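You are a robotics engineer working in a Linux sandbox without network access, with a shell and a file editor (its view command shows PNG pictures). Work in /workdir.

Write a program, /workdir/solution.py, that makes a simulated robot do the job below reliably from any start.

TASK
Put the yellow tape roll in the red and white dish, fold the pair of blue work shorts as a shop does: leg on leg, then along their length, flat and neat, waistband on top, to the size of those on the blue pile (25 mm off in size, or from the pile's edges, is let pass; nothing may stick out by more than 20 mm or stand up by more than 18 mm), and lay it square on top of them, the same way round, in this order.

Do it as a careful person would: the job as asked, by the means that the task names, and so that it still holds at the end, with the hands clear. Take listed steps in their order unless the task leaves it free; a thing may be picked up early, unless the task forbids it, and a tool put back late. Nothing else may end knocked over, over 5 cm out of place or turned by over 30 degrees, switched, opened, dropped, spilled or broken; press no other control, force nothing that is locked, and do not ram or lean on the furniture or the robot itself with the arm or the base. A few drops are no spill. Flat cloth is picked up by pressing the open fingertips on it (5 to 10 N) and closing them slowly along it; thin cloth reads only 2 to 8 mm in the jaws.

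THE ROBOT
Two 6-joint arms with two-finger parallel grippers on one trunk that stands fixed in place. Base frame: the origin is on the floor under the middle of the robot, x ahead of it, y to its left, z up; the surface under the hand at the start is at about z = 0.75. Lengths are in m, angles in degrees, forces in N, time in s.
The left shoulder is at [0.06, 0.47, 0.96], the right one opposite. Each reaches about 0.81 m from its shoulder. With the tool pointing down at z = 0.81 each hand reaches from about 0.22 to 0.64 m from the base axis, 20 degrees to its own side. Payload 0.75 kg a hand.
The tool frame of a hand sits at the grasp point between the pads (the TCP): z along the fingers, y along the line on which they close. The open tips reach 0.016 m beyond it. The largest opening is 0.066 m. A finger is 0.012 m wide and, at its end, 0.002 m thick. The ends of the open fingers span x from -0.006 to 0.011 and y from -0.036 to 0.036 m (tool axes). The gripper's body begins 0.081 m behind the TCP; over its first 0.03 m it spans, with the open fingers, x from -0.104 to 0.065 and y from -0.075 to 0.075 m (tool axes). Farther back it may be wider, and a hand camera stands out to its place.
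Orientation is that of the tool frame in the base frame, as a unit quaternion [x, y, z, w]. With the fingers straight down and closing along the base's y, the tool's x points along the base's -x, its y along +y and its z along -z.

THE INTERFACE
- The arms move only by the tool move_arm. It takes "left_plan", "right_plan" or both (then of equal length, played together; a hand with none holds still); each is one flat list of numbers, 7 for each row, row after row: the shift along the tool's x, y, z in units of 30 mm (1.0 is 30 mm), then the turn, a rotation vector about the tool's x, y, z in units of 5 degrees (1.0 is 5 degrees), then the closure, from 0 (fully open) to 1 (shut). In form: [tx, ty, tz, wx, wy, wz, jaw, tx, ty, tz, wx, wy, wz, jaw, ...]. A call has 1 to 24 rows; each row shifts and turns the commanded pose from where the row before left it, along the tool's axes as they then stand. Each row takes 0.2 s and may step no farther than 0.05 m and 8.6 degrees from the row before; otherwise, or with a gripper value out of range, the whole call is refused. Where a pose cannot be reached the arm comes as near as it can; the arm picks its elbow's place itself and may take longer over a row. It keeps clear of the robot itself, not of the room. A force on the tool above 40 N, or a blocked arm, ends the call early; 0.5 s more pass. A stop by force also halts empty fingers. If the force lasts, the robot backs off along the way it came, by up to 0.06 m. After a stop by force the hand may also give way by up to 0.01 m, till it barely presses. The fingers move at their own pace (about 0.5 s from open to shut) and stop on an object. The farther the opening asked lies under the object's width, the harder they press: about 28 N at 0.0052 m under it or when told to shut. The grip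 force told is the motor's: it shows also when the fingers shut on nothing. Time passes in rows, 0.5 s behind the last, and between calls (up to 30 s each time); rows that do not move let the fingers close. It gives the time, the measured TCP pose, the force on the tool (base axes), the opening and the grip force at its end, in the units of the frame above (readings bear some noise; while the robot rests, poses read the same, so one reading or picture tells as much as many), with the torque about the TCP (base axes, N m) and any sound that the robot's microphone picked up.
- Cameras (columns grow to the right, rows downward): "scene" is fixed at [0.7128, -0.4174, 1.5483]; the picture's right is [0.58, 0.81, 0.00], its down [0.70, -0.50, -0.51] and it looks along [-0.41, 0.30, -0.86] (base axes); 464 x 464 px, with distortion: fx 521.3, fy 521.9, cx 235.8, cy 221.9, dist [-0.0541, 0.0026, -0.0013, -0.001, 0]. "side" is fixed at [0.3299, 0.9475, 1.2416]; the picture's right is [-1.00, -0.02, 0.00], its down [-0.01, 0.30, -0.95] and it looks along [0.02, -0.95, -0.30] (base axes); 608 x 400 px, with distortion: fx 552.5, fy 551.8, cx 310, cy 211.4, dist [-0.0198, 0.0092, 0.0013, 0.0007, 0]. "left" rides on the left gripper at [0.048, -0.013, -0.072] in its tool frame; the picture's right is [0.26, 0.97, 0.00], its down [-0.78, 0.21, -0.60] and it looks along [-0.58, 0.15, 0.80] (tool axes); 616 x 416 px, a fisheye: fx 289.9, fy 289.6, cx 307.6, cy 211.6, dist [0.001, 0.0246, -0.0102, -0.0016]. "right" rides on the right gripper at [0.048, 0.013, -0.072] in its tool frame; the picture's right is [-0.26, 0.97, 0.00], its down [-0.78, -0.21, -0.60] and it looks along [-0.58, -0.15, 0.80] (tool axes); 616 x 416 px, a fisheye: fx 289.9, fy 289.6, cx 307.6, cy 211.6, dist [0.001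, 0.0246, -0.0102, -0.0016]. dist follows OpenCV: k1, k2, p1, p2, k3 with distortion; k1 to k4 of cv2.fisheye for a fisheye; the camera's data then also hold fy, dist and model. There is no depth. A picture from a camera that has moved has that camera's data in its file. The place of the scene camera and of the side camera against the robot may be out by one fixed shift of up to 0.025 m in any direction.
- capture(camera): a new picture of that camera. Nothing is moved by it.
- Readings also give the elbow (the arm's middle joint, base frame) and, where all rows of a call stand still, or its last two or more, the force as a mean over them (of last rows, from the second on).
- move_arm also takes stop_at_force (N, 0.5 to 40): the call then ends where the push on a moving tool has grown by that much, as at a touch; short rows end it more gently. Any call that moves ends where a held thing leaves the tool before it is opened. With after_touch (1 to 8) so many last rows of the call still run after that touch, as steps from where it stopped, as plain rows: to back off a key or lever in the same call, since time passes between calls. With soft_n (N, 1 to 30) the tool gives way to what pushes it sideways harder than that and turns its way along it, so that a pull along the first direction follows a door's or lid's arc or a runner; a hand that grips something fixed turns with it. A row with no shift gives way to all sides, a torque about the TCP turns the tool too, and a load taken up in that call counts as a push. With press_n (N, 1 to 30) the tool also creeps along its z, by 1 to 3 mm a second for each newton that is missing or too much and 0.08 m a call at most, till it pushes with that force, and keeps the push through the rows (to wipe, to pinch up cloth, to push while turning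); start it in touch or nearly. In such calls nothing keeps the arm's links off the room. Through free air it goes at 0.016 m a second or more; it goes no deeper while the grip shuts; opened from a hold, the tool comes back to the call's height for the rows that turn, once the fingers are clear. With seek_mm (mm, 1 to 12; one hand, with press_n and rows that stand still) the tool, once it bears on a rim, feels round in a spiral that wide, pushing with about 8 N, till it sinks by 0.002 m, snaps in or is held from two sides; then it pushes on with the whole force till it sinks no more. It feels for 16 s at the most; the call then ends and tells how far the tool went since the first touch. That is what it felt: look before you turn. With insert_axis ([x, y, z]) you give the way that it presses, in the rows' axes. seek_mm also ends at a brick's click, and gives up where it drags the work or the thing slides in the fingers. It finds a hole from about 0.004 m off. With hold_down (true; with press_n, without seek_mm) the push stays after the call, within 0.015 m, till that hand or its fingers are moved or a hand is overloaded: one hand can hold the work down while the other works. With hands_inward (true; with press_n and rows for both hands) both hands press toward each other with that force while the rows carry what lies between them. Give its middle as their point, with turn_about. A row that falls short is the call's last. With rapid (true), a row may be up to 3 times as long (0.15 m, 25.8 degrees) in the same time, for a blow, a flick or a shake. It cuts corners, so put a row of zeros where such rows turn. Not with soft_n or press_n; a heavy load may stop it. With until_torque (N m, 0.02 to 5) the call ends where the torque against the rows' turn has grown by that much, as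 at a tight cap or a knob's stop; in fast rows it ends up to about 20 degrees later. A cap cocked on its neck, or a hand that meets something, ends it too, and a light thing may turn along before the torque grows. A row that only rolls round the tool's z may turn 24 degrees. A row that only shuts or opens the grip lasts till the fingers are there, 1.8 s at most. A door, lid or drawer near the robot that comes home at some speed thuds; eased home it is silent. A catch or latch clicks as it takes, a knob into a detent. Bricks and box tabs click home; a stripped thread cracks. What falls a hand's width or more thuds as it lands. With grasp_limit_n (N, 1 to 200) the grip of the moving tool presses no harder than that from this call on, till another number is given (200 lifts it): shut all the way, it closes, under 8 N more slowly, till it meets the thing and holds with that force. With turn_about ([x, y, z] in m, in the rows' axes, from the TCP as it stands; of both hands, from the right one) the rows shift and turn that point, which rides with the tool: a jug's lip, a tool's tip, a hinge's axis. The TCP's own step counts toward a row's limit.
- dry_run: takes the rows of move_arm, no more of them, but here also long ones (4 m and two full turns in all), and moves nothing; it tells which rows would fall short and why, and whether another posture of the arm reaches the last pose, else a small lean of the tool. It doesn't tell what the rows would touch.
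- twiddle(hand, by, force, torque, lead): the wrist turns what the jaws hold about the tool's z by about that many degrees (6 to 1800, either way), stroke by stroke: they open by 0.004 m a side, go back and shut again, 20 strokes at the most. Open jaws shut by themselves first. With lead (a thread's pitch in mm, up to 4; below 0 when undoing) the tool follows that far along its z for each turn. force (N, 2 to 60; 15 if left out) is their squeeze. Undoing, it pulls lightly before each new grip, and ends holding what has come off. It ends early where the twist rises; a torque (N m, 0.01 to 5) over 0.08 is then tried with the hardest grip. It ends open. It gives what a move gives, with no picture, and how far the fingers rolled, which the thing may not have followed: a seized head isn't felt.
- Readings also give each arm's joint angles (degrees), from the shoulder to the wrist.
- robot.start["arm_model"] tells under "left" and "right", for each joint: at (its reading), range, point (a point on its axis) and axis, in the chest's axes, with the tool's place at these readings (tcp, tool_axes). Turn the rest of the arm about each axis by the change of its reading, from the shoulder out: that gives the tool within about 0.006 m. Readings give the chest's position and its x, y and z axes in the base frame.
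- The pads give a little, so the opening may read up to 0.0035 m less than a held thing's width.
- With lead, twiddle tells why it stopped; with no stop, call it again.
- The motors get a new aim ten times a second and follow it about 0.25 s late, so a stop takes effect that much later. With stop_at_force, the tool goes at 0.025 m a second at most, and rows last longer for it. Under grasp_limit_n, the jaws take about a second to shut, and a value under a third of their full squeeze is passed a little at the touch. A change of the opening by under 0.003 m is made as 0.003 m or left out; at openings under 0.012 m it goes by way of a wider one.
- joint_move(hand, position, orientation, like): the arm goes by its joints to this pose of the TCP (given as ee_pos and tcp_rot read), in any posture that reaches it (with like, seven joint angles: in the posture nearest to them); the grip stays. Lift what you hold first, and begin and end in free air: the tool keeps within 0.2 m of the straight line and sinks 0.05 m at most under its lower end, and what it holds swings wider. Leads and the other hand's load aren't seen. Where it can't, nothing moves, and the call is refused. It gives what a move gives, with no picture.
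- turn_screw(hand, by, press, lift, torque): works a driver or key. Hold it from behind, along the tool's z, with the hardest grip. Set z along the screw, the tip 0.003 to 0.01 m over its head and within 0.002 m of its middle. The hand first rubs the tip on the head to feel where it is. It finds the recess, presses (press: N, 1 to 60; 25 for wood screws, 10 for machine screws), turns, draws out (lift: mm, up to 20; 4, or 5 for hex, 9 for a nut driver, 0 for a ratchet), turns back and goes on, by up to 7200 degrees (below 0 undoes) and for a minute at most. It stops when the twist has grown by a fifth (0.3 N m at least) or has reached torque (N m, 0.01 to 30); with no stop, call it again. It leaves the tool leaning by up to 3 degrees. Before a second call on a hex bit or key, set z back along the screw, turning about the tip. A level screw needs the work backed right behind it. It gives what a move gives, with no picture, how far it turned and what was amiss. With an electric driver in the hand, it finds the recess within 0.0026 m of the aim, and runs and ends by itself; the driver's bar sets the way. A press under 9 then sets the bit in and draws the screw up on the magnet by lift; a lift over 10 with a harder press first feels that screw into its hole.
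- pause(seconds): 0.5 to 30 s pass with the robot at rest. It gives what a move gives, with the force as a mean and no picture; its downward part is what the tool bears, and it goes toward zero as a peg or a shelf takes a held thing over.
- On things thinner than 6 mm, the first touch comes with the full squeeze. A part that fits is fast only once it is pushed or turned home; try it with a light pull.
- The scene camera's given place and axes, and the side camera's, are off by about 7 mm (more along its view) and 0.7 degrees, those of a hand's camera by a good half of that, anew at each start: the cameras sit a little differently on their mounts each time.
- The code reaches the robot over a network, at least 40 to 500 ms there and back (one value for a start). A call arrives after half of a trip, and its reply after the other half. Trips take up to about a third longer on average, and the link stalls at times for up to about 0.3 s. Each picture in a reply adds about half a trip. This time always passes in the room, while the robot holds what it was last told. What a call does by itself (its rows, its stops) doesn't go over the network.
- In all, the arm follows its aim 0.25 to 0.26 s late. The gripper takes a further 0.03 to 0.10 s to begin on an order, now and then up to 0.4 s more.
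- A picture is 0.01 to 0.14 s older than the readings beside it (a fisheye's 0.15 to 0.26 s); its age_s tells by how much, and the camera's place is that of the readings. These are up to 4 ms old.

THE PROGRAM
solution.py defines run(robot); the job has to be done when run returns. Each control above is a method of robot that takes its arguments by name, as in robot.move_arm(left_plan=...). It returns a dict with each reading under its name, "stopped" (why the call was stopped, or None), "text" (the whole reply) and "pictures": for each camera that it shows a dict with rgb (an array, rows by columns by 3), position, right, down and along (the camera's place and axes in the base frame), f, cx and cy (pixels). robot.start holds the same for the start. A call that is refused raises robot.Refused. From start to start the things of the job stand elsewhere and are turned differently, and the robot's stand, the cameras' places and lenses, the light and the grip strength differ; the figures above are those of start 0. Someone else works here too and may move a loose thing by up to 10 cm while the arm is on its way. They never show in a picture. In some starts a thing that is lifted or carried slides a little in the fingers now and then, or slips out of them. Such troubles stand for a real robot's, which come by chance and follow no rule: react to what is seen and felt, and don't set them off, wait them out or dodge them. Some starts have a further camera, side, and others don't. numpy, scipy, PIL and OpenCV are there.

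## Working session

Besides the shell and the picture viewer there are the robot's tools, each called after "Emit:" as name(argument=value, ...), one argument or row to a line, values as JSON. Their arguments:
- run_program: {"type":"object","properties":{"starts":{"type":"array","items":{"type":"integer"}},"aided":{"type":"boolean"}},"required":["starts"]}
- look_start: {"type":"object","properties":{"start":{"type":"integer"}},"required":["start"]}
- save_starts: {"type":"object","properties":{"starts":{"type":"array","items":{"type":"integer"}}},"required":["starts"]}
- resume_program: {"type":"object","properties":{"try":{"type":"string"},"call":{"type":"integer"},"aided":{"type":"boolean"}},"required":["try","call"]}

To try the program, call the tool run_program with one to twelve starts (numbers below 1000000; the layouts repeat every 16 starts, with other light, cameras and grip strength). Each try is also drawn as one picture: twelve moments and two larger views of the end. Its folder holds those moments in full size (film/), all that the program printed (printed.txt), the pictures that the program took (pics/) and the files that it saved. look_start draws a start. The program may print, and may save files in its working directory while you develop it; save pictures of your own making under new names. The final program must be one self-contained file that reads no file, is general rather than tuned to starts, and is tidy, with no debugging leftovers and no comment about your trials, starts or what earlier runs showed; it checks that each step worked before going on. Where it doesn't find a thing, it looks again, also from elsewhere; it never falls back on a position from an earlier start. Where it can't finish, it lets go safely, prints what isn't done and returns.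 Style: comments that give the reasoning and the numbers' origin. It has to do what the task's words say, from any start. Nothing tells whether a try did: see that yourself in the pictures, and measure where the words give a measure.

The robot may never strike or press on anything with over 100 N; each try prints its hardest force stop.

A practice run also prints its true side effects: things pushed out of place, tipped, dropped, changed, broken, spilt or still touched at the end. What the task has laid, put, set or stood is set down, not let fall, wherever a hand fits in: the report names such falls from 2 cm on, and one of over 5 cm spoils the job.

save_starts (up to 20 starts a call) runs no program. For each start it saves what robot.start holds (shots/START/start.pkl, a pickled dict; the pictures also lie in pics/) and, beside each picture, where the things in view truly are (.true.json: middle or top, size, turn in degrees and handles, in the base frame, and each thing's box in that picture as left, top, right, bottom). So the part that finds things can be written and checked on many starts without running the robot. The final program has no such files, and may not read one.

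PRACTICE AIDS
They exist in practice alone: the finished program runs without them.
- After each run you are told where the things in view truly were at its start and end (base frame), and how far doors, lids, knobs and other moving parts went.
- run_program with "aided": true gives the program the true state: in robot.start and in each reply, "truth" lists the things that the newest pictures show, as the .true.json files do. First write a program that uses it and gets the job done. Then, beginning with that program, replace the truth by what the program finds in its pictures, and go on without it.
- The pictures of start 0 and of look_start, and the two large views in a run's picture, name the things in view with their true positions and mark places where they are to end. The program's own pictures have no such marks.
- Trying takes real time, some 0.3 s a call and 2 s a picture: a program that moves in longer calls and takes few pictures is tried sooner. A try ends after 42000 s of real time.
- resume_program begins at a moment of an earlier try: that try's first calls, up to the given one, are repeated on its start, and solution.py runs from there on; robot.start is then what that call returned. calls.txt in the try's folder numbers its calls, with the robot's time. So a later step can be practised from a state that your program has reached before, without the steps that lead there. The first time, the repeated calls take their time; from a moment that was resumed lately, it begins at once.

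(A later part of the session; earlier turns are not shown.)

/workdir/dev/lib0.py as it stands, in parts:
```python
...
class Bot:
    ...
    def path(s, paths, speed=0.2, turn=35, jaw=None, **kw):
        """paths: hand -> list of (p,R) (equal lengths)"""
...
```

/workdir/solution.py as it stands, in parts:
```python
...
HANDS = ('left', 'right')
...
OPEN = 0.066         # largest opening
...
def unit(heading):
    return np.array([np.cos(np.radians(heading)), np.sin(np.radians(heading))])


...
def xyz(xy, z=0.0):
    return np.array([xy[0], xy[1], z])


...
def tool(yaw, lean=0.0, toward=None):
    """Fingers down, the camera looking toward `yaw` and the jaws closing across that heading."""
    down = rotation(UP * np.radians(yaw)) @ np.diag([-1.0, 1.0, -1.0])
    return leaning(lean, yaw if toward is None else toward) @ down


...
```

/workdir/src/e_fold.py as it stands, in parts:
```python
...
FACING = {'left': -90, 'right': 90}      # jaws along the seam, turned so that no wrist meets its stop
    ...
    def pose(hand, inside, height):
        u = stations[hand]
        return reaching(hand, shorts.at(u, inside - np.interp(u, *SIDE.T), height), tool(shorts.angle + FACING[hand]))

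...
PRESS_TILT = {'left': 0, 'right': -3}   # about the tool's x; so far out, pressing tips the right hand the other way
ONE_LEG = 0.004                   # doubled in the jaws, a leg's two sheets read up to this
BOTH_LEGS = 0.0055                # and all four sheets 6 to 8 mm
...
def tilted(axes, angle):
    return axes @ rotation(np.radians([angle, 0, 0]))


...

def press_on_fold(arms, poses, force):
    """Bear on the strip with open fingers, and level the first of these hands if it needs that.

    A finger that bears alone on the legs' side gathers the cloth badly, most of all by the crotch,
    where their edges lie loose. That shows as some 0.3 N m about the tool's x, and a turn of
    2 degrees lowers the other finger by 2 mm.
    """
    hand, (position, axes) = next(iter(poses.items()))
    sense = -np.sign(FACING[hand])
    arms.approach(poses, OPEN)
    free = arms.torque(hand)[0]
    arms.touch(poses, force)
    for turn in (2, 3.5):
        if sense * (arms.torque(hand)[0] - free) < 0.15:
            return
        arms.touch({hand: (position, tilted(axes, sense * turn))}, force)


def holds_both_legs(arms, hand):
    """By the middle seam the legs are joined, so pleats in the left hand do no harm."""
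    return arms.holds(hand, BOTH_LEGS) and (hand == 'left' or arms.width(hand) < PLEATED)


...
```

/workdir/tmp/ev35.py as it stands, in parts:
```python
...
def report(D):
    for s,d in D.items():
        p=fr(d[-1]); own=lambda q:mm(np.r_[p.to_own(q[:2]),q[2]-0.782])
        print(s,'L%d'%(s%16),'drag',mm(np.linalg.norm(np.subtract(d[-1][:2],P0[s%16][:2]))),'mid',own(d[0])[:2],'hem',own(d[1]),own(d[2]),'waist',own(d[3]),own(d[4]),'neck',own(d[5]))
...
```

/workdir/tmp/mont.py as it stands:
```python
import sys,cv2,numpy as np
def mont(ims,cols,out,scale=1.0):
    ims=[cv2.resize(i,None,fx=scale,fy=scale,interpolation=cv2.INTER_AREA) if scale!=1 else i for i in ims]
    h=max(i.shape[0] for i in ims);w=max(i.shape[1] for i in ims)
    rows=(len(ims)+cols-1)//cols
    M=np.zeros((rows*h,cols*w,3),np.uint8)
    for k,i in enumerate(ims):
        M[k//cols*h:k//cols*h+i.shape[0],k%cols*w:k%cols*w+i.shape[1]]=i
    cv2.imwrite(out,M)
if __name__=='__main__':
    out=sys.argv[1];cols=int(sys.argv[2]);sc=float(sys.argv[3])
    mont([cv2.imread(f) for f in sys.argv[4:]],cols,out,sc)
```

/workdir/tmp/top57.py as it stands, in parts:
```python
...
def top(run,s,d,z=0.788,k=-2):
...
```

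```bash
cd /workdir; diff tmp/solution_057.py tmp/solution_059.py | cut -c1-170
```

```text
1072,1073c1072,1075
< def pinch_fold(arms, strip):
<     points = {hand: strip.at(*grip, CLOTH + 0.003) for hand, grip in FOLD_GRIPS.items()}
---
> def pinch_fold(arms, strip, twist):
>     """The fold is set askew by half of `twist`, which lays the top half turned back on the legs by that."""
>     slope = np.radians(twist / 2)
>     points = {hand: strip.at(u + slope * (FOLD_GRIPS['left'][1] - v), v, CLOTH + 0.003) for hand, (u, v) in FOLD_GRIPS.items()}
1099c1101
<         if seen > 0.13 and abs(skew) < 13:
---
>         if seen > 0.13 and abs(skew) < 16:
1104c1106
< def fold_along_length(arms, strip):
---
> def fold_along_length(arms, strip, twist):
1106c1108
<     pinch_fold(arms, strip)
---
>     pinch_fold(arms, strip, twist)
1130,1131c1132,1133
< MIDDLE = np.array([0.131, -0.155])   # of the folded shorts' weight, in their frame
< TOW_GRIP = np.array([0.027, -0.036])   # the left hand's place in that frame; the jaws hold the first 22 mm upright
---
> MIDDLE = np.array([0.131, -0.158])   # of the folded shorts' weight, in their frame
> TOW_GRIP = np.array([0.027, -0.039])   # the left hand's place in that frame; the jaws hold the first 22 mm upright
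1139c1141,1143
< LAST_HALTS = ((0.19, 0.915), (0.155, 0.885), (0.12, 0.855), (LAST_LEG, 0.855), (0.025, 0.834))
---
> # From 0.12 m on the cloth climbs over the pile's edge and may take the top pair along, so those steps are short.
> LAST_HALTS = ((0.19, 0.915), (0.155, 0.885), (0.13, 0.863), (0.11, 0.855), (0.09, 0.855),
>               (LAST_LEG, 0.855), (0.048, 0.845), (0.025, 0.834))
1164a1169,1177
> def tow_twist(pile):
>     """How far the way to this pile will turn the top half on the legs.
> 
>     Drawn up at a heading of 53 degrees the halves keep together; each degree more turns it by 0.22.
>     """
>     heading = heading_of(pile.to_base(ENTRY) - LAID.to_base((0, FOLD_GRIPS['left'][1])))
>     return np.clip(0.22 * (heading - 53), -3, 3)
> 
> 
1219c1232,1233
<     tow_over_pile(arms, towed, pile.to_base(grip), pile.angle - STAYING_SHARE * band_askew(arms, towed), LAST_HALTS)
---
>     square = pile.angle - tow_twist(pile) - STAYING_SHARE * band_askew(arms, towed)
>     tow_over_pile(arms, towed, pile.to_base(grip), square, LAST_HALTS)
1287c1301
<         top = fold_along_length(arms, strip)
---
>         top = fold_along_length(arms, strip, tow_twist(pile))
```

```bash
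cd /workdir; ls runs | grep -E "^05[2-9]" | tr '\n' ' '; echo; cut -c1-200 runs/053_start*142/printed.txt runs/05*_start190/printed.txt 2>/dev/null | tail -42; sed -n 1,60p dev/g13.py | cut -c1-190
```

```text
052_start192 052_start193 052_start194 052_start195 052_start196 052_start197 052_start198 052_start199 052_start200 052_start201 052_start202 052_start203 053_start101 053_start104 053_start118 053_start125 053_start180 053_start193 053_start196 053_start203 053_start212 053_start228 053_start244 053_start260 055_start180 055_start196 055_start212 055_start228 055_start244 055_start260 055_start276 055_start292 055_start308 055_start324 055_start340 055_start356 056_start101 056_start120 056_start121 056_start122 056_start123 056_start134 056_start136 056_start141 056_start159 056_start193 056_start202 056_start203 057_start160 057_start161 057_start162 057_start164 057_start165 057_start166 057_start167 057_start168 057_start169 057_start170 057_start171 057_start172 058_start148 058_start216 058_start218 058_start219 058_start221 058_start222 058_start223 058_start224 058_start227 058_start229 058_start230 058_start231 059_start245 059_start246 059_start247 059_start248 059_start249 059_start250 059_start251 059_start252 059_start253 059_start254 

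_move = Arms.move
def _caller(n=2):
    f = _inspect.currentframe()
    for _ in range(n): f = f.f_back
    return f
def _new_move(self, ways, speed=0.24, **k):
    f = _caller(); name = f.f_code.co_name
    _move(self, ways, speed, **k)
    if name == 'carry': snap(self, 'carry', 'scene')
    if name == 'lift' and f.f_back.f_code.co_name == 'pinch_fold': snap(self, 'pinched', 'right', 'scene')
_new_move.__code__ = _new_move.__code__.replace(co_name='move')
Arms.move = _new_move
Arms.rest = lambda self: snap(self, 'tow', 'left')
_pf, _lp, _ba = pinch_fold, lay_on_pile, band_askew
def pinch_fold(arms, strip, twist):
    _LOG.append(('strip', dict(origin=strip.origin, angle=strip.angle, _n=arms.robot.n, _state=_state()))); _pf(arms, strip, twist)
def lay_on_pile(arms, pile, top):
    _LOG.append(('frames', dict(pile=(pile.origin, pile.angle), top=(top.origin, top.angle), _n=arms.robot.n, _state=_state()))); _lp(arms, pile, top)
def band_askew(arms, towed):
    a = _ba(arms, towed); dbg('askew %.1f' % a); _LOG.append(('askew', dict(a=a, towed=(towed.origin, towed.angle)))); return a
_run = run
def _body(robot):
    _run(robot); snap(_ARMS[-1], 'end', 'left')
run = _wrap_run(_body)
```

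```bash
cd /workdir; python3 - <<'E'
import glob,re
for d in sorted(glob.glob('runs/05[6-9]_start*')):
    L=[l.split() for l in open(d+'/calls.txt') if l[0].isdigit()]
    kinds=''.join('c' if l[3]=='capture' else 'm' for l in L)
    segs=[len(s) for s in re.split('c+',kinds)]
    s=int(d.split('start')[1])
    print(d[5:],'L%d'%(s%16),len(L),segs[-8:])
E
```

```text
056_start101 L5 168 [1, 1, 1, 1, 1, 32, 4, 0]
056_start120 L8 178 [1, 1, 1, 1, 1, 32, 4, 0]
056_start121 L9 163 [1, 1, 1, 1, 32, 4, 2, 0]
056_start122 L10 161 [1, 1, 1, 1, 1, 32, 4, 0]
056_start123 L11 192 [1, 1, 1, 1, 1, 32, 4, 0]
056_start134 L6 165 [1, 1, 1, 1, 1, 32, 4, 0]
056_start136 L8 163 [1, 1, 1, 1, 1, 32, 4, 0]
056_start141 L13 183 [1, 1, 1, 1, 1, 32, 4, 0]
056_start159 L15 195 [1, 1, 1, 1, 1, 32, 4, 0]
056_start193 L1 195 [1, 1, 1, 1, 1, 33, 4, 0]
056_start202 L10 168 [1, 1, 1, 1, 1, 32, 4, 0]
056_start203 L11 163 [1, 1, 1, 1, 1, 32, 4, 0]
057_start160 L0 161 [25, 1, 18, 7, 10, 33, 4, 0]
057_start161 L1 157 [25, 1, 14, 7, 10, 32, 4, 0]
057_start162 L2 167 [24, 1, 26, 7, 10, 32, 4, 0]
057_start164 L4 158 [26, 1, 13, 7, 10, 32, 4, 0]
057_start165 L5 175 [26, 1, 29, 7, 10, 32, 4, 0]
057_start166 L6 153 [8, 25, 1, 14, 7, 10, 32, 2]
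057_start167 L7 163 [25, 1, 18, 7, 10, 33, 4, 0]
057_start168 L8 158 [25, 1, 13, 7, 10, 32, 4, 0]
057_start169 L9 182 [26, 1, 38, 7, 10, 33, 4, 0]
057_start170 L10 156 [25, 1, 14, 7, 10, 32, 4, 0]
057_start171 L11 157 [25, 1, 13, 7, 10, 32, 4, 0]
057_start172 L12 159 [26, 1, 13, 7, 10, 32, 4, 0]
058_start148 L4 167 [25, 1, 17, 7, 16, 32, 4, 0]
058_start216 L8 188 [26, 1, 38, 7, 16, 32, 4, 0]
058_start218 L10 162 [26, 1, 13, 7, 16, 32, 4, 0]
058_start219 L11 163 [25, 1, 13, 7, 16, 32, 4, 0]
058_start221 L13 165 [26, 1, 14, 7, 16, 32, 4, 0]
058_start222 L14 118 [7, 10, 9, 25, 1, 23, 1, 4]
058_start223 L15 173 [25, 1, 25, 7, 16, 32, 4, 0]
058_start224 L0 197 [25, 1, 46, 7, 16, 32, 4, 2]
058_start227 L3 171 [26, 1, 20, 7, 16, 32, 4, 0]
058_start229 L5 182 [26, 1, 29, 7, 16, 33, 4, 0]
058_start230 L6 167 [26, 1, 15, 7, 16, 32, 4, 0]
058_start231 L7 161 [25, 1, 13, 7, 16, 32, 4, 0]
059_start245 L5 183 [26, 1, 30, 7, 16, 32, 4, 0]
059_start246 L6 166 [26, 1, 14, 7, 16, 33, 4, 0]
059_start247 L7 173 [25, 1, 13, 7, 16, 32, 4, 0]
059_start248 L8 161 [24, 1, 13, 7, 16, 32, 4, 0]
059_start249 L9 164 [25, 1, 14, 7, 16, 32, 4, 0]
059_start250 L10 174 [25, 1, 25, 7, 16, 32, 4, 0]
059_start251 L11 176 [26, 1, 26, 7, 16, 32, 4, 0]
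059_start252 L12 181 [26, 1, 30, 7, 16, 32, 4, 0]
059_start253 L13 162 [25, 1, 14, 7, 16, 32, 4, 0]
059_start254 L14 118 [7, 10, 9, 26, 1, 22, 1, 4]
```

```bash
cd /workdir; sed -n 120,236p src/c_arms.py; grep -n "^FACING\|^def xyz\|^def unit\|^def tips_at\|^def raised" -A2 src/*.py | head -30
```

```text
                row = re.search(r'row (\d+)', ending)
                return first + (int(row.group(1)) - 1 if row else 0)
        return None

    def step_to(self, hand, position, axes, pressing):
        """Move the aim to a pose; give the shift, the turn and the axes that the command starts from."""
        axes = rotation(-self.twist(hand, position)[0]) @ axes
        start, start_axes = self.aim[hand]
        shift = position - start
        if pressing:
            shift[2] = 0
        else:
            rise = upper_arm_angle(hand, position, axes) - upper_arm_angle(hand, start, start_axes)
            lead = np.clip(np.clip(self.lead[hand], -1, 1) + rise / 0.4, -1, 1)
            shift += lead * shoulder_lag(hand, position) - self.lead[hand] * shoulder_lag(hand, start)
            self.lead[hand] = lead
        self.aim[hand] = (position, axes)
        return shift, turn_between(start_axes, axes), start_axes

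    def by_way_of(self, stage):
        """The stage, after one halfway to it if a wrist would swing out of reach in between."""
        halfway = {hand: ((self.aim[hand][0] + position) / 2, axes @ rotation(turn_between(axes, self.aim[hand][1]) / 2))
                   for hand, (position, axes) in stage.items()}
        if all(in_reach(hand, *pose, REACH + 0.008) for hand, pose in halfway.items()):
            return [stage]
        return [{hand: reaching(hand, *pose) for hand, pose in halfway.items()}, stage]

    def rows_to(self, stage, speed, pressing):
        steps = {hand: self.step_to(hand, *pose, pressing) for hand, pose in stage.items()}
        # A row takes 0.2 s and may turn by 8.6 degrees; its units are 30 mm and 5 degrees.
        count = int(np.ceil(max(max(np.linalg.norm(shift) / (0.2 * speed), np.degrees(np.linalg.norm(turn)) / 8.4, 1)
                                for shift, turn, _ in steps.values())))
        return [{hand: [*shift / count @ axes @ rotation(turn * row / count) / 0.03,
                        *np.degrees(turn) / count / 5, 1 - self.opening[hand] / OPEN]
                 for hand, (shift, turn, axes) in steps.items()} for row in range(count)]

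    def move(self, ways, speed=0.24, openings=None, touching=False, **options):
        """Take hands through their lists of poses, in step. It ends early at a force, or if a grip is lost."""
        self.opening.update(openings or {})
        pressing = 'press_n' in options
        stages = [{hand: way[min(index, len(way) - 1)] for hand, way in ways.items()}
                  for index in range(max(map(len, ways.values())))]
        for attempt in range(1, 5):
            rows = [(index, row) for index, stage in enumerate(stages) for part in self.by_way_of(stage)
                    for row in self.rows_to(part, speed, pressing)]
            last = self.send({hand: [row[hand] for _, row in rows] for hand in ways}, **options)
            if last is None:
                break
            stopped = self.reading['stopped']
            if stopped and not ('held thing' in stopped and all(self.holds(hand) for hand in ways if not self.opening[hand])):
                return
            if last == len(rows) - 1:
                return
            stages = stages[rows[last + 1][0]:]
            if not stopped and len(stages) > 1:   # a pose on the way may lean farther
                stages[0] = {hand: reaching(hand, *pose, reach=REACH - 0.01 * attempt) for hand, pose in stages[0].items()}
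        if not (touching or pressing):
            for hand in ways:
                self.correct_aim(hand, 0.6, 0.15)

    def settle(self, poses, within=0.004):
        """Make up for what the hands still lack of these poses."""
        for _ in range(2):
            off = [hand for hand in poses if np.linalg.norm(self.place(hand) - poses[hand][0]) > within]
            if not off:
                return
            for hand in off:
                self.correct_aim(hand, 1.0)
            self.move({hand: [poses[hand]] for hand in off})

    def rest(self):
        self.reading = self.robot.pause(seconds=0.5)

    def grip(self, openings, rows=1, **options):
        """Change the openings in so many even steps, with the hands at rest."""
        plans = {hand: [[0] * 6 + [1 - step / OPEN] for step in np.linspace(self.opening[hand], opening, rows + 1)[1:]]
                 for hand, opening in openings.items()}
        self.opening.update(openings)
        return self.send(plans, **options)

    def shut(self, hands, rows=1, **options):
        """Shut the fingers; a call can end before they are there."""
        for _ in range(3):
            if self.grip(dict.fromkeys(hands, 0.0), rows, **options) is None and max(map(self.width, hands)) < 0.02:
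                return
            rows = 1

    def clamp(self, hands):
        """Cloth gives way after the first touch and the grip goes slack, unless that is asked for by force.

        A force only counts if it is less than the fingers' full strength.
        """
        self.shut(hands, grasp_limit_n=min(CLOTH_GRIP, 0.8 * self.strength))

    def touch(self, poses, force, **options):
        """Come straight down on these poses and creep on till the fingertips bear with that force."""
        self.settle({hand: raised(pose, 0.016) for hand, pose in poses.items()}, 0.005)
        self.move({hand: [pose] for hand, pose in poses.items()}, speed=0.12, touching=True)
        for _ in range(5):
            before = {hand: self.place(hand)[2] for hand in poses}
            self.grip({hand: self.opening[hand] for hand in poses}, 4, press_n=force, **options)
            # A joint that sticks in mid-air stands still too, so the height has to be right as well.
            if all(before[hand] - 0.004 < self.place(hand)[2] < poses[hand][0][2] + 0.009 for hand in poses):
                return

    def approach(self, poses, opening):
        self.move({hand: [raised(pose, 0.06), raised(pose, 0.016)] for hand, pose in poses.items()},
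                  openings=dict.fromkeys(poses, opening))

    def pinch(self, hands, force, rows):
        """Gather the cloth that the open fingertips bear on into a ridge."""
        self.shut(hands, rows, press_n=force)
        self.clamp(hands)

    def lift(self, hands, height):
        self.move({hand: [reaching(hand, *raised(self.pose(hand), height))] for hand in hands}, speed=0.16)

src/a_base.py:28:def unit(heading):
src/a_base.py-29-    return np.array([np.cos(np.radians(heading)), np.sin(np.radians(heading))])
src/a_base.py-30-
--
src/a_base.py:45:def xyz(xy, z=0.0):
src/a_base.py-46-    return np.array([xy[0], xy[1], z])
src/a_base.py-47-
--
src/a_base.py:79:def tips_at(point, axes, side=0.0):
src/a_base.py-80-    """The pose that puts the fingertips on a point; their middle lies 3 mm along the tool's x."""
src/a_base.py-81-    return point - axes @ [0.003, side, TIP], axes
--
src/a_base.py:84:def raised(pose, height):
src/a_base.py-85-    return pose[0] + height * UP, pose[1]
src/a_base.py-86-
--
src/e_fold.py:14:FACING = {'left': -90, 'right': 90}      # jaws along the seam, turned so that no wrist meets its stop
src/e_fold.py-15-
src/e_fold.py-16-
```

```bash
cd /workdir; python3 - <<'E'
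p='src/e_fold.py'; s=open(p).read()
if 'UNEVEN_SHIFTS' not in s:
    a=s.index('def press_on_fold'); b=s.index('def holds_both_legs')
    s=s[:a]+'''def press_on_fold(arms, poses, force, along):
    """Bear on the strip with open fingers, and level the first of these hands if it needs that.

    A finger that bears alone on the legs' side gathers the cloth badly, most of all by the crotch,
    where their edges lie loose. That shows as some 0.3 N m about the tool's x, and a turn of
    2 degrees lowers the other finger by 2 mm. `along` is the strip's u; gives the poses as they end up.
    """
    hand = next(iter(poses))
    sense = -np.sign(FACING[hand])
    arms.approach(poses, OPEN)
    free = arms.torque(hand)[0]

    def uneven():
        return sense * (arms.torque(hand)[0] - free) >= 0.15

    def levelled(pose, turn):
        return {hand: (pose[0], tilted(pose[1], sense * turn))}

    arms.touch(poses, force)
    if uneven():
        arms.touch(levelled(poses[hand], 2), force)
        if uneven():
            if len(poses) == len(HANDS):
                poses = {each: (position + UNEVEN_SHIFTS[each] * along, axes) for each, (position, axes) in poses.items()}
            arms.touch({**poses, **levelled(poses[hand], 3.5)}, force)
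    return poses


'''+s[b:]
    s=s.replace("        press_on_fold(arms, poses, force)\n","        poses = press_on_fold(arms, poses, force, xyz(unit(strip.angle)))\n")
    s=s.replace("ONE_LEG = 0.004 ","""# Where the left hand needs levelling twice, the top half would come to lie turned by some 9 degrees.
# Shifting the grips' u by this much turns the fold's line back by half of that.
UNEVEN_SHIFTS = {'left': -0.007, 'right': 0.01}
ONE_LEG = 0.004 """,1)
    s=s.replace("abs(skew) < 16","abs(skew) < 20")
    open(p,'w').write(s)
E
dev/build.sh; diff tmp/solution_059.py solution.py | cut -c1-150
python3 - <<'E'
# exercise every branch of the changed function with a stand-in for the arms
import sys; sys.path.insert(0,'/workdir')
import numpy as np, solution as S
class A:
    def __init__(s,t): s.t=list(t); s.log=[]
    def approach(s,*a): pass
    def torque(s,h): return [s.t.pop(0)*-np.sign(S.FACING[h]),0,0]
    def touch(s,p,f): s.log.append({h:np.round(v[0],3).tolist() for h,v in p.items()})
P={h:(np.array([.4,y,.77]),S.tool(0)) for h,y in (('left',.1),('right',-.1))}
for poses in (P,{'right':P['right']}):
  for t in ([0,0],[0,.3,0],[0,.3,.3]):
    a=A(t); r=S.press_on_fold(a,poses,8,S.xyz(S.unit(0))); print(a.log, list(r))
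E
timeout 45 python3 dev/mock.py 0 | grep -v "hands starts\|left platform" | tail -3
```

```text
1024a1025,1027
> # Where the left hand needs levelling twice, the top half would come to lie turned by some 9 degrees.
> # Shifting the grips' u by this much turns the fold's line back by half of that.
> UNEVEN_SHIFTS = {'left': -0.007, 'right': 0.01}
1049c1052
< def press_on_fold(arms, poses, force):
---
> def press_on_fold(arms, poses, force, along):
1054c1057
<     2 degrees lowers the other finger by 2 mm.
---
>     2 degrees lowers the other finger by 2 mm. `along` is the strip's u; gives the poses as they end up.
1056c1059
<     hand, (position, axes) = next(iter(poses.items()))
---
>     hand = next(iter(poses))
1059a1063,1069
> 
>     def uneven():
>         return sense * (arms.torque(hand)[0] - free) >= 0.15
> 
>     def levelled(pose, turn):
>         return {hand: (pose[0], tilted(pose[1], sense * turn))}
> 
1061,1064c1071,1077
<     for turn in (2, 3.5):
<         if sense * (arms.torque(hand)[0] - free) < 0.15:
<             return
<         arms.touch({hand: (position, tilted(axes, sense * turn))}, force)
---
>     if uneven():
>         arms.touch(levelled(poses[hand], 2), force)
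>         if uneven():
>             if len(poses) == len(HANDS):
>                 poses = {each: (position + UNEVEN_SHIFTS[each] * along, axes) for each, (position, axes) in poses.items()}
>             arms.touch({**poses, **levelled(poses[hand], 3.5)}, force)
>     return poses
1081c1094
<         press_on_fold(arms, poses, force)
---
>         poses = press_on_fold(arms, poses, force, xyz(unit(strip.angle)))
1101c1114
<         if seen > 0.13 and abs(skew) < 16:
---
>         if seen > 0.13 and abs(skew) < 20:
[{'left': [0.4, 0.1, 0.77], 'right': [0.4, -0.1, 0.77]}] ['left', 'right']
[{'left': [0.4, 0.1, 0.77], 'right': [0.4, -0.1, 0.77]}, {'left': [0.4, 0.1, 0.77]}] ['left', 'right']
[{'left': [0.4, 0.1, 0.77], 'right': [0.4, -0.1, 0.77]}, {'left': [0.4, 0.1, 0.77]}, {'left': [0.393, 0.1, 0.77], 'right': [0.41, -0.1, 0.77]}] ['left', 'right']
[{'right': [0.4, -0.1, 0.77]}] ['right']
[{'right': [0.4, -0.1, 0.77]}, {'right': [0.4, -0.1, 0.77]}] ['right']
[{'right': [0.4, -0.1, 0.77]}, {'right': [0.4, -0.1, 0.77]}, {'right': [0.4, -0.1, 0.77]}] ['right']
Not done: laying them square on the pile. Reason: cloth shows beyond the edges of the pile.
0 197s; 
```

Emit:
run_program(
  starts=[206,238,234,240],
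)

```text
start 206: the program ran to its end; ended at 229 s after 176 calls; force stops 0; side effects: none; picture: runs/060_start206/film.png
truly, at the start (base frame, m): yellow tape roll middle [0.553, -0.302, 0.759], turned -74.0 degrees; pocket dish top [0.286, -0.391, 0.758], turned -97.0 degrees; pair of blue work shorts middle [0.461, 0.02, 0.753], its own corners (two of the hem, then the upper outer ends) [[0.223, 0.337, 0.756], [0.223, -0.297, 0.756], [0.703, -0.178, 0.757], [0.702, 0.215, 0.761]], the middle of its top edge [0.703, 0.02, 0.752], 100% lying open; red and white dish middle [0.286, -0.391, 0.767], turned -97.0 degrees
truly, at the end (base frame, m): yellow tape roll middle [0.279, -0.394, 0.767], turned -80.0 degrees; pocket dish top [0.286, -0.391, 0.758], turned -97.0 degrees; pair of blue work shorts middle [0.466, 0.567, 0.79], its own corners (two of the hem, then the upper outer ends) [[0.554, 0.385, 0.783], [0.589, 0.42, 0.787], [0.615, 0.538, 0.785], [0.61, 0.52, 0.793]], the middle of its top edge [0.59, 0.714, 0.8], 32% lying open; folded pair of blue work shorts middle [0.485, 0.533, 0.774], turned -83.0 degrees; folded pair of blue work shorts middle [0.484, 0.524, 0.758], turned -87.0 degrees; red and white dish middle [0.286, -0.391, 0.767], turned -97.0 degrees
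Not done: laying them square on the pile. Reason: cloth shows beyond the edges of the pile.

start 238: the program ran to its end; ended at 239 s after 177 calls; force stops 0; side effects: none; picture: runs/060_start238/film.png
truly, at the start (base frame, m): yellow tape roll middle [0.553, -0.302, 0.759], turned -74.0 degrees; pocket dish top [0.286, -0.391, 0.758], turned -97.0 degrees; pair of blue work shorts middle [0.461, 0.02, 0.753], its own corners (two of the hem, then the upper outer ends) [[0.223, 0.337, 0.756], [0.223, -0.297, 0.756], [0.703, -0.178, 0.757], [0.702, 0.215, 0.761]], the middle of its top edge [0.703, 0.02, 0.752], 100% lying open; red and white dish middle [0.286, -0.391, 0.767], turned -97.0 degrees
truly, at the end (base frame, m): yellow tape roll middle [0.282, -0.392, 0.767], turned -77.0 degrees; pocket dish top [0.286, -0.391, 0.758], turned -97.0 degrees; pair of blue work shorts middle [0.47, 0.568, 0.79], its own corners (two of the hem, then the upper outer ends) [[0.576, 0.399, 0.778], [0.585, 0.42, 0.793], [0.623, 0.546, 0.785], [0.604, 0.51, 0.79]], the middle of its top edge [0.593, 0.705, 0.805], 32% lying open; folded pair of blue work shorts middle [0.489, 0.531, 0.774], turned -84.0 degrees; folded pair of blue work shorts middle [0.485, 0.524, 0.758], turned -87.0 degrees; red and white dish middle [0.286, -0.391, 0.767], turned -97.0 degrees
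The tape roll is in the dish and the shorts lie folded on the pile.

start 234: the program ran to its end; ended at 213 s after 161 calls; force stops 0; side effects: none; picture: runs/060_start234/film.png
truly, at the start (base frame, m): yellow tape roll middle [0.472, -0.366, 0.759], turned -118.0 degrees; pocket dish top [0.277, -0.418, 0.758], turned -84.0 degrees; pair of blue work shorts middle [0.461, 0.02, 0.753], its own corners (two of the hem, then the upper outer ends) [[0.223, 0.337, 0.756], [0.223, -0.297, 0.756], [0.703, -0.178, 0.757], [0.702, 0.214, 0.761]], the middle of its top edge [0.703, 0.02, 0.752], 100% lying open; red and white dish middle [0.277, -0.418, 0.767], turned -84.0 degrees
truly, at the end (base frame, m): yellow tape roll middle [0.268, -0.424, 0.767], turned -112.0 degrees; pocket dish top [0.276, -0.419, 0.758], turned -85.0 degrees; pair of blue work shorts middle [0.463, 0.534, 0.791], its own corners (two of the hem, then the upper outer ends) [[0.519, 0.363, 0.778], [0.548, 0.361, 0.761], [0.615, 0.464, 0.782], [0.591, 0.486, 0.801]], the middle of its top edge [0.602, 0.661, 0.784], 32% lying open; folded pair of blue work shorts middle [0.463, 0.52, 0.774], turned -90.0 degrees; folded pair of blue work shorts middle [0.457, 0.513, 0.758], turned -92.0 degrees
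The tape roll is in the dish and the shorts lie folded on the pile.

start 240: the program ran to its end; ended at 218 s after 168 calls; force stops 0; side effects: none; picture: runs/060_start240/film.png
truly, at the start (base frame, m): yellow tape roll middle [0.468, -0.373, 0.759], turned -129.0 degrees; pocket dish top [0.302, -0.403, 0.758], turned -93.0 degrees; pair of blue work shorts middle [0.461, 0.02, 0.753], its own corners (two of the hem, then the upper outer ends) [[0.223, 0.337, 0.756], [0.223, -0.297, 0.756], [0.703, -0.178, 0.757], [0.702, 0.215, 0.761]], the middle of its top edge [0.703, 0.02, 0.752], 100% lying open; red and white dish middle [0.302, -0.403, 0.767], turned -93.0 degrees
truly, at the end (base frame, m): yellow tape roll middle [0.291, -0.405, 0.767], turned -123.0 degrees; pocket dish top [0.3, -0.403, 0.758], turned -93.0 degrees; pair of blue work shorts middle [0.323, 0.566, 0.791], its own corners (two of the hem, then the upper outer ends) [[0.398, 0.397, 0.783], [0.418, 0.404, 0.782], [0.481, 0.517, 0.786], [0.471, 0.515, 0.797]], the middle of its top edge [0.464, 0.71, 0.791], 31% lying open; folded pair of blue work shorts middle [0.336, 0.544, 0.774], turned -86.0 degrees; folded pair of blue work shorts middle [0.349, 0.526, 0.758], turned -91.0 degrees; red and white dish middle [0.3, -0.403, 0.767], turned -93.0 degrees
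The tape roll is in the dish and the shorts lie folded on the pile.
```

```bash
cd /workdir; cp solution.py tmp/solution_060.py; rm -rf tmp/src_060; cp -r src tmp/src_060; cat tmp/ev59.py | cut -c1-220; cat tmp/top57.py 2>/dev/null | head -50 || cat dev/top57.py | head -50; ls tmp/*.py dev/*.py | tr '\n' ' '
```

```text
import sys; sys.path.insert(0,'tmp')
from ev35 import *
D59={245:[(0.344,0.549,0.79),(0.412,0.372,0.773),(0.43,0.371,0.787),(0.505,0.508,0.787),(0.494,0.513,0.799),(0.475,0.704,0.786),(0.361,0.532,-83)],
246:[(0.347,0.567,0.79),(0.41,0.4,0.783),(0.423,0.392,0.784),(0.5,0.497,0.787),(0.488,0.504,0.798),(0.501,0.695,0.785),(0.373,0.54,-89)],
247:[(0.334,0.574,0.791),(0.408,0.4,0.792),(0.419,0.412,0.793),(0.486,0.522,0.785),(0.478,0.508,0.792),(0.482,0.703,0.795),(0.353,0.547,-89)],
248:[(0.409,0.541,0.79),(0.458,0.357,0.779),(0.483,0.372,0.788),(0.568,0.487,0.785),(0.559,0.482,0.795),(0.562,0.677,0.794),(0.421,0.521,-91)],
249:[(0.347,0.564,0.791),(0.422,0.402,0.784),(0.448,0.411,0.774),(0.5,0.501,0.786),(0.487,0.5,0.798),(0.494,0.694,0.79),(0.362,0.539,-89)],
250:[(0.454,0.552,0.791),(0.53,0.392,0.783),(0.552,0.404,0.786),(0.609,0.485,0.784),(0.591,0.486,0.797),(0.6,0.68,0.791),(0.463,0.52,-90)],
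251:[(0.442,0.564,0.79),(0.489,0.391,0.783),(0.51,0.389,0.788),(0.595,0.49,0.786),(0.584,0.502,0.799),(0.605,0.688,0.787),(0.454,0.536,-94)],
252:[(0.36,0.539,0.79),(0.43,0.376,0.787),(0.452,0.382,0.785),(0.52,0.478,0.787),(0.502,0.476,0.8),(0.512,0.67,0.79),(0.376,0.515,-90)],
253:[(0.367,0.554,0.79),(0.44,0.379,0.784),(0.466,0.404,0.787),(0.518,0.502,0.785),(0.511,0.484,0.792),(0.516,0.68,0.794),(0.385,0.527,-88)]}
if __name__=='__main__': report(D59)
import sys,glob; sys.path.insert(0,'dev'); sys.path.insert(0,'tmp')
from off import *
from mont import mont
from ev35 import fr
from top44 import hand_view
def top(run,s,d,z=0.788,k=-2):
    p=fr(d[-1]); files=sorted(glob.glob('runs/%03d_start%d/pics/*left.png'%(run,s)))
    # the check's first view: the last picture whose camera is high and over the seam side
    cands=[f for f in files[-6:] if json.load(open(f[:-4]+'.json'))['position'][2]>1.12]
    f=max(cands,key=lambda f:json.load(open(f[:-4]+'.json'))['position'][1])
    v,pic=hand_view(f); fit_shape([v],HEAP,p,slack=(0.001,0.1))
    us=np.arange(0.34,-0.06,-0.001); vs=np.arange(0.05,-0.37,-0.001)
    U,V=np.meshgrid(us,vs,indexing='ij'); xy=p.to_base(np.stack([U,V],-1).reshape(-1,2)).reshape(*U.shape,2)
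    c,t=v.place(v.error); px=v.pixels((np.dstack([xy,np.full(U.shape,z)])-c)@t).astype(np.float32)
    im=cv2.remap(pic['rgb'][...,::-1].copy(),px[...,0],px[...,1],cv2.INTER_CUBIC)
    im=np.clip(255*(im/255.)**0.8*1.05,0,255).astype(np.uint8)
    to=lambda q:(int((0.05-q[1])*1000),int((0.34-q[0])*1000))
    cv2.polylines(im,[np.array([to(q) for q in FOLDED])],False,(0,255,255),1)
    for q in d[1:6]: cv2.circle(im,to(p.to_own(q[:2])),2,(0,0,255),-1)
    cv2.putText(im,'%d'%s,(3,14),0,0.5,(0,0,0),2)
    return im
if __name__=='__main__':
    from ev57 import D57
    mont([top(57,s,d) for s,d in D57.items()],4,'tmp/m.png')
dev/cam.py dev/e1.py dev/e2.py dev/e3.py dev/e4.py dev/e5.py dev/e6.py dev/e7.py dev/e8.py dev/f1.py dev/f2.py dev/f3.py dev/f4.py dev/g1.py dev/g10.py dev/g11.py dev/g12.py dev/g13.py dev/g2.py dev/g3.py dev/g4.py dev/g5.py dev/g6.py dev/g7.py dev/g8.py dev/g9.py dev/hook.py dev/lib0.py dev/mkres.py dev/mock.py dev/off.py dev/res.py dev/t1.py dev/t2.py dev/vis.py tmp/an.py tmp/an2.py tmp/an3.py tmp/an4.py tmp/an5.py tmp/an6.py tmp/ang.py tmp/body.py tmp/box.py tmp/box2.py tmp/cal.py tmp/cal2.py tmp/cf.py tmp/cf2.py tmp/cf3.py tmp/cf4.py tmp/chk.py tmp/chk2.py tmp/col.py tmp/col2.py tmp/corner.py tmp/cp.py tmp/dist.py tmp/dlat.py tmp/drag.py tmp/drag2.py tmp/drag3.py tmp/ev35.py tmp/ev44.py tmp/ev52.py tmp/ev57.py tmp/ev58.py tmp/ev59.py tmp/fin.py tmp/fol.py tmp/fp.py tmp/g222.py tmp/gap.py tmp/gr.py tmp/heap.py tmp/hemgap.py tmp/hook1.py tmp/l14.py tmp/laid.py tmp/layers.py tmp/lh.py tmp/lh2.py tmp/lowg.py tmp/lp.py tmp/ls.py tmp/mont.py tmp/ov.py tmp/patch.py tmp/pc.py tmp/pilefit.py tmp/piv.py tmp/pk.py tmp/plan.py tmp/pp.py tmp/pw.py tmp/pw2.py tmp/pz.py tmp/rect.py tmp/reg.py tmp/reg57.py tmp/rp2.py tmp/sat.py tmp/scat.py tmp/scat2.py tmp/scat3.py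 tmp/seam.py tmp/seam2.py tmp/seq.py tmp/sk.py tmp/skew.py tmp/skew2.py tmp/sl.py tmp/so.py tmp/solution_035.py tmp/solution_044.py tmp/solution_052.py tmp/solution_057.py tmp/solution_058.py tmp/solution_059.py tmp/solution_060.py tmp/sp.py tmp/strip180.py tmp/surv.py tmp/t1.py tmp/t2.py tmp/t3.py tmp/t4.py tmp/t5.py tmp/tg.py tmp/top.py tmp/top44.py tmp/top56.py tmp/top57.py tmp/tow.py tmp/tow2.py tmp/tow3.py tmp/tow3x.py tmp/tow4.py tmp/tow5.py tmp/tq.py tmp/tq2.py tmp/tql.py tmp/tr.py tmp/truetw.py tmp/tw.py 
```

View /workdir/runs/060_start206/film.png

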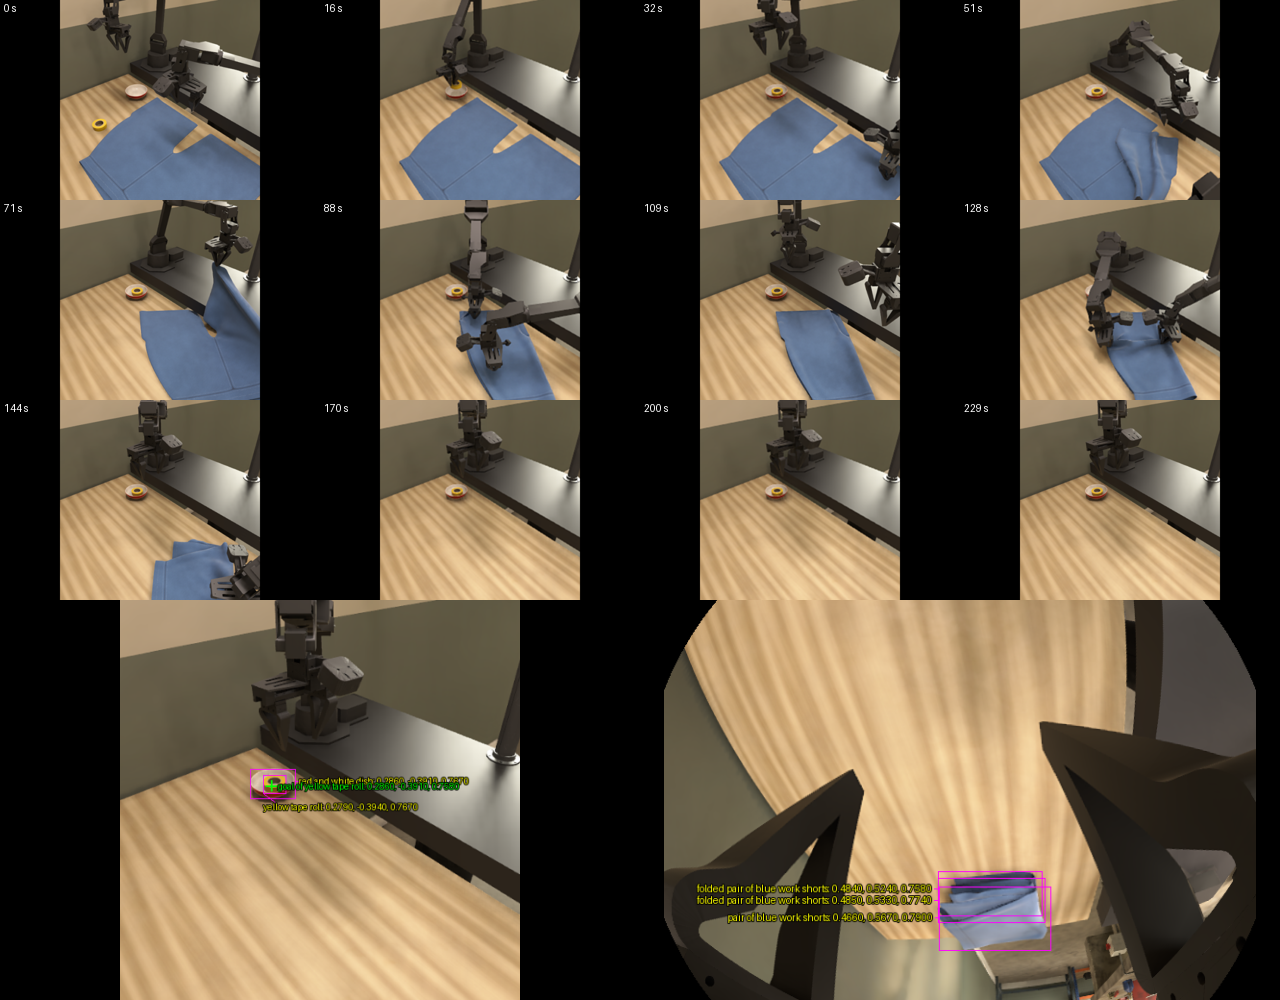

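```bash
cd /workdir; cat > tmp/ev60.py <<'E'
import sys; sys.path.insert(0,'tmp')
from ev35 import *
D60={206:[(0.466,0.567,0.79),(0.554,0.385,0.783),(0.589,0.42,0.787),(0.615,0.538,0.785),(0.61,0.52,0.793),(0.59,0.714,0.8),(0.485,0.533,-83)],
238:[(0.47,0.568,0.79),(0.576,0.399,0.778),(0.585,0.42,0.793),(0.623,0.546,0.785),(0.604,0.51,0.79),(0.593,0.705,0.805),(0.489,0.531,-84)],
234:[(0.463,0.534,0.791),(0.519,0.363,0.778),(0.548,0.361,0.761),(0.615,0.464,0.782),(0.591,0.486,0.801),(0.602,0.661,0.784),(0.463,0.52,-90)],
240:[(0.323,0.566,0.791),(0.398,0.397,0.783),(0.418,0.404,0.782),(0.481,0.517,0.786),(0.471,0.515,0.797),(0.464,0.71,0.791),(0.336,0.544,-86)]}
if __name__=='__main__': report(D60)
E
python3 tmp/ev60.py; python3 tmp/ev59.py; python3 - <<'E'
import sys; sys.path.insert(0,'tmp')
from top57 import *
from ev60 import D60
mont([top(60,s,d) for s,d in D60.items()],4,'tmp/m.png',1.0)
import glob,re
for d in sorted(glob.glob('runs/060_start*')):
    L=[l.split() for l in open(d+'/calls.txt') if l[0].isdigit()]
    kinds=''.join('c' if l[3]=='capture' else 'm' for l in L)
    print(d[5:],len(L),[len(s) for s in re.split('c+',kinds)])
E
```

```text
206 L14 drag 6 mid [124, -122] hem [189, -314, 1] [228, -283, 5] waist [269, -169, 3] [261, -187, 11] neck [265, 8, 18]
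238 L14 drag 1 mid [124, -120] hem [212, -299, -4] [223, -279, 11] waist [274, -158, 3] [251, -191, 8] neck [261, 4, 23]
234 L10 drag 0 mid [139, -144] hem [195, -316, -4] [224, -318, -21] waist [291, -214, 0] [267, -192, 19] neck [278, -17, 2]
240 L0 drag 26 mid [128, -136] hem [191, -309, 1] [211, -304, 0] waist [282, -196, 4] [272, -197, 15] neck [278, -2, 9]
245 L5 drag 4 mid [124, -140] hem [170, -324, -9] [188, -327, 5] waist [279, -200, 5] [269, -194, 17] neck [273, -2, 4]
246 L6 drag 0 mid [113, -131] hem [174, -299, 1] [186, -307, 2] waist [265, -204, 5] [253, -197, 16] neck [270, -6, 3]
247 L7 drag 0 mid [120, -131] hem [191, -306, 10] [203, -295, 11] waist [272, -186, 3] [263, -200, 10] neck [271, -5, 13]
248 L8 drag 0 mid [127, -139] hem [179, -322, -3] [204, -306, 6] waist [287, -190, 3] [278, -195, 13] neck [277, 0, 12]
249 L9 drag 0 mid [124, -133] hem [197, -297, 2] [223, -288, -8] waist [276, -199, 4] [263, -200, 16] neck [274, -6, 8]
250 L10 drag 0 mid [130, -126] hem [206, -286, 1] [228, -274, 4] waist [285, -194, 2] [267, -192, 15] neck [276, 2, 9]
251 L11 drag 0 mid [125, -131] hem [184, -301, 1] [205, -301, 6] waist [283, -195, 4] [271, -183, 17] neck [279, 4, 5]
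252 L12 drag 0 mid [123, -134] hem [193, -298, 5] [215, -292, 3] waist [283, -196, 5] [265, -198, 18] neck [275, -3, 8]
253 L13 drag 0 mid [122, -131] hem [189, -308, 2] [216, -284, 5] waist [271, -188, 3] [263, -206, 10] neck [275, -10, 12]
060_start206 176 [1, 1, 1, 1, 5, 4, 1, 7, 9, 9, 25, 1, 23, 7, 16, 33, 4, 2]
060_start234 161 [1, 1, 1, 1, 5, 4, 1, 7, 8, 8, 25, 1, 13, 7, 16, 32, 4, 0]
060_start238 177 [1, 1, 1, 1, 5, 4, 1, 7, 10, 11, 26, 1, 22, 7, 16, 33, 4, 0]
060_start240 168 [1, 1, 1, 1, 6, 4, 1, 6, 9, 8, 24, 1, 13, 7, 16, 39, 4, 0]
```

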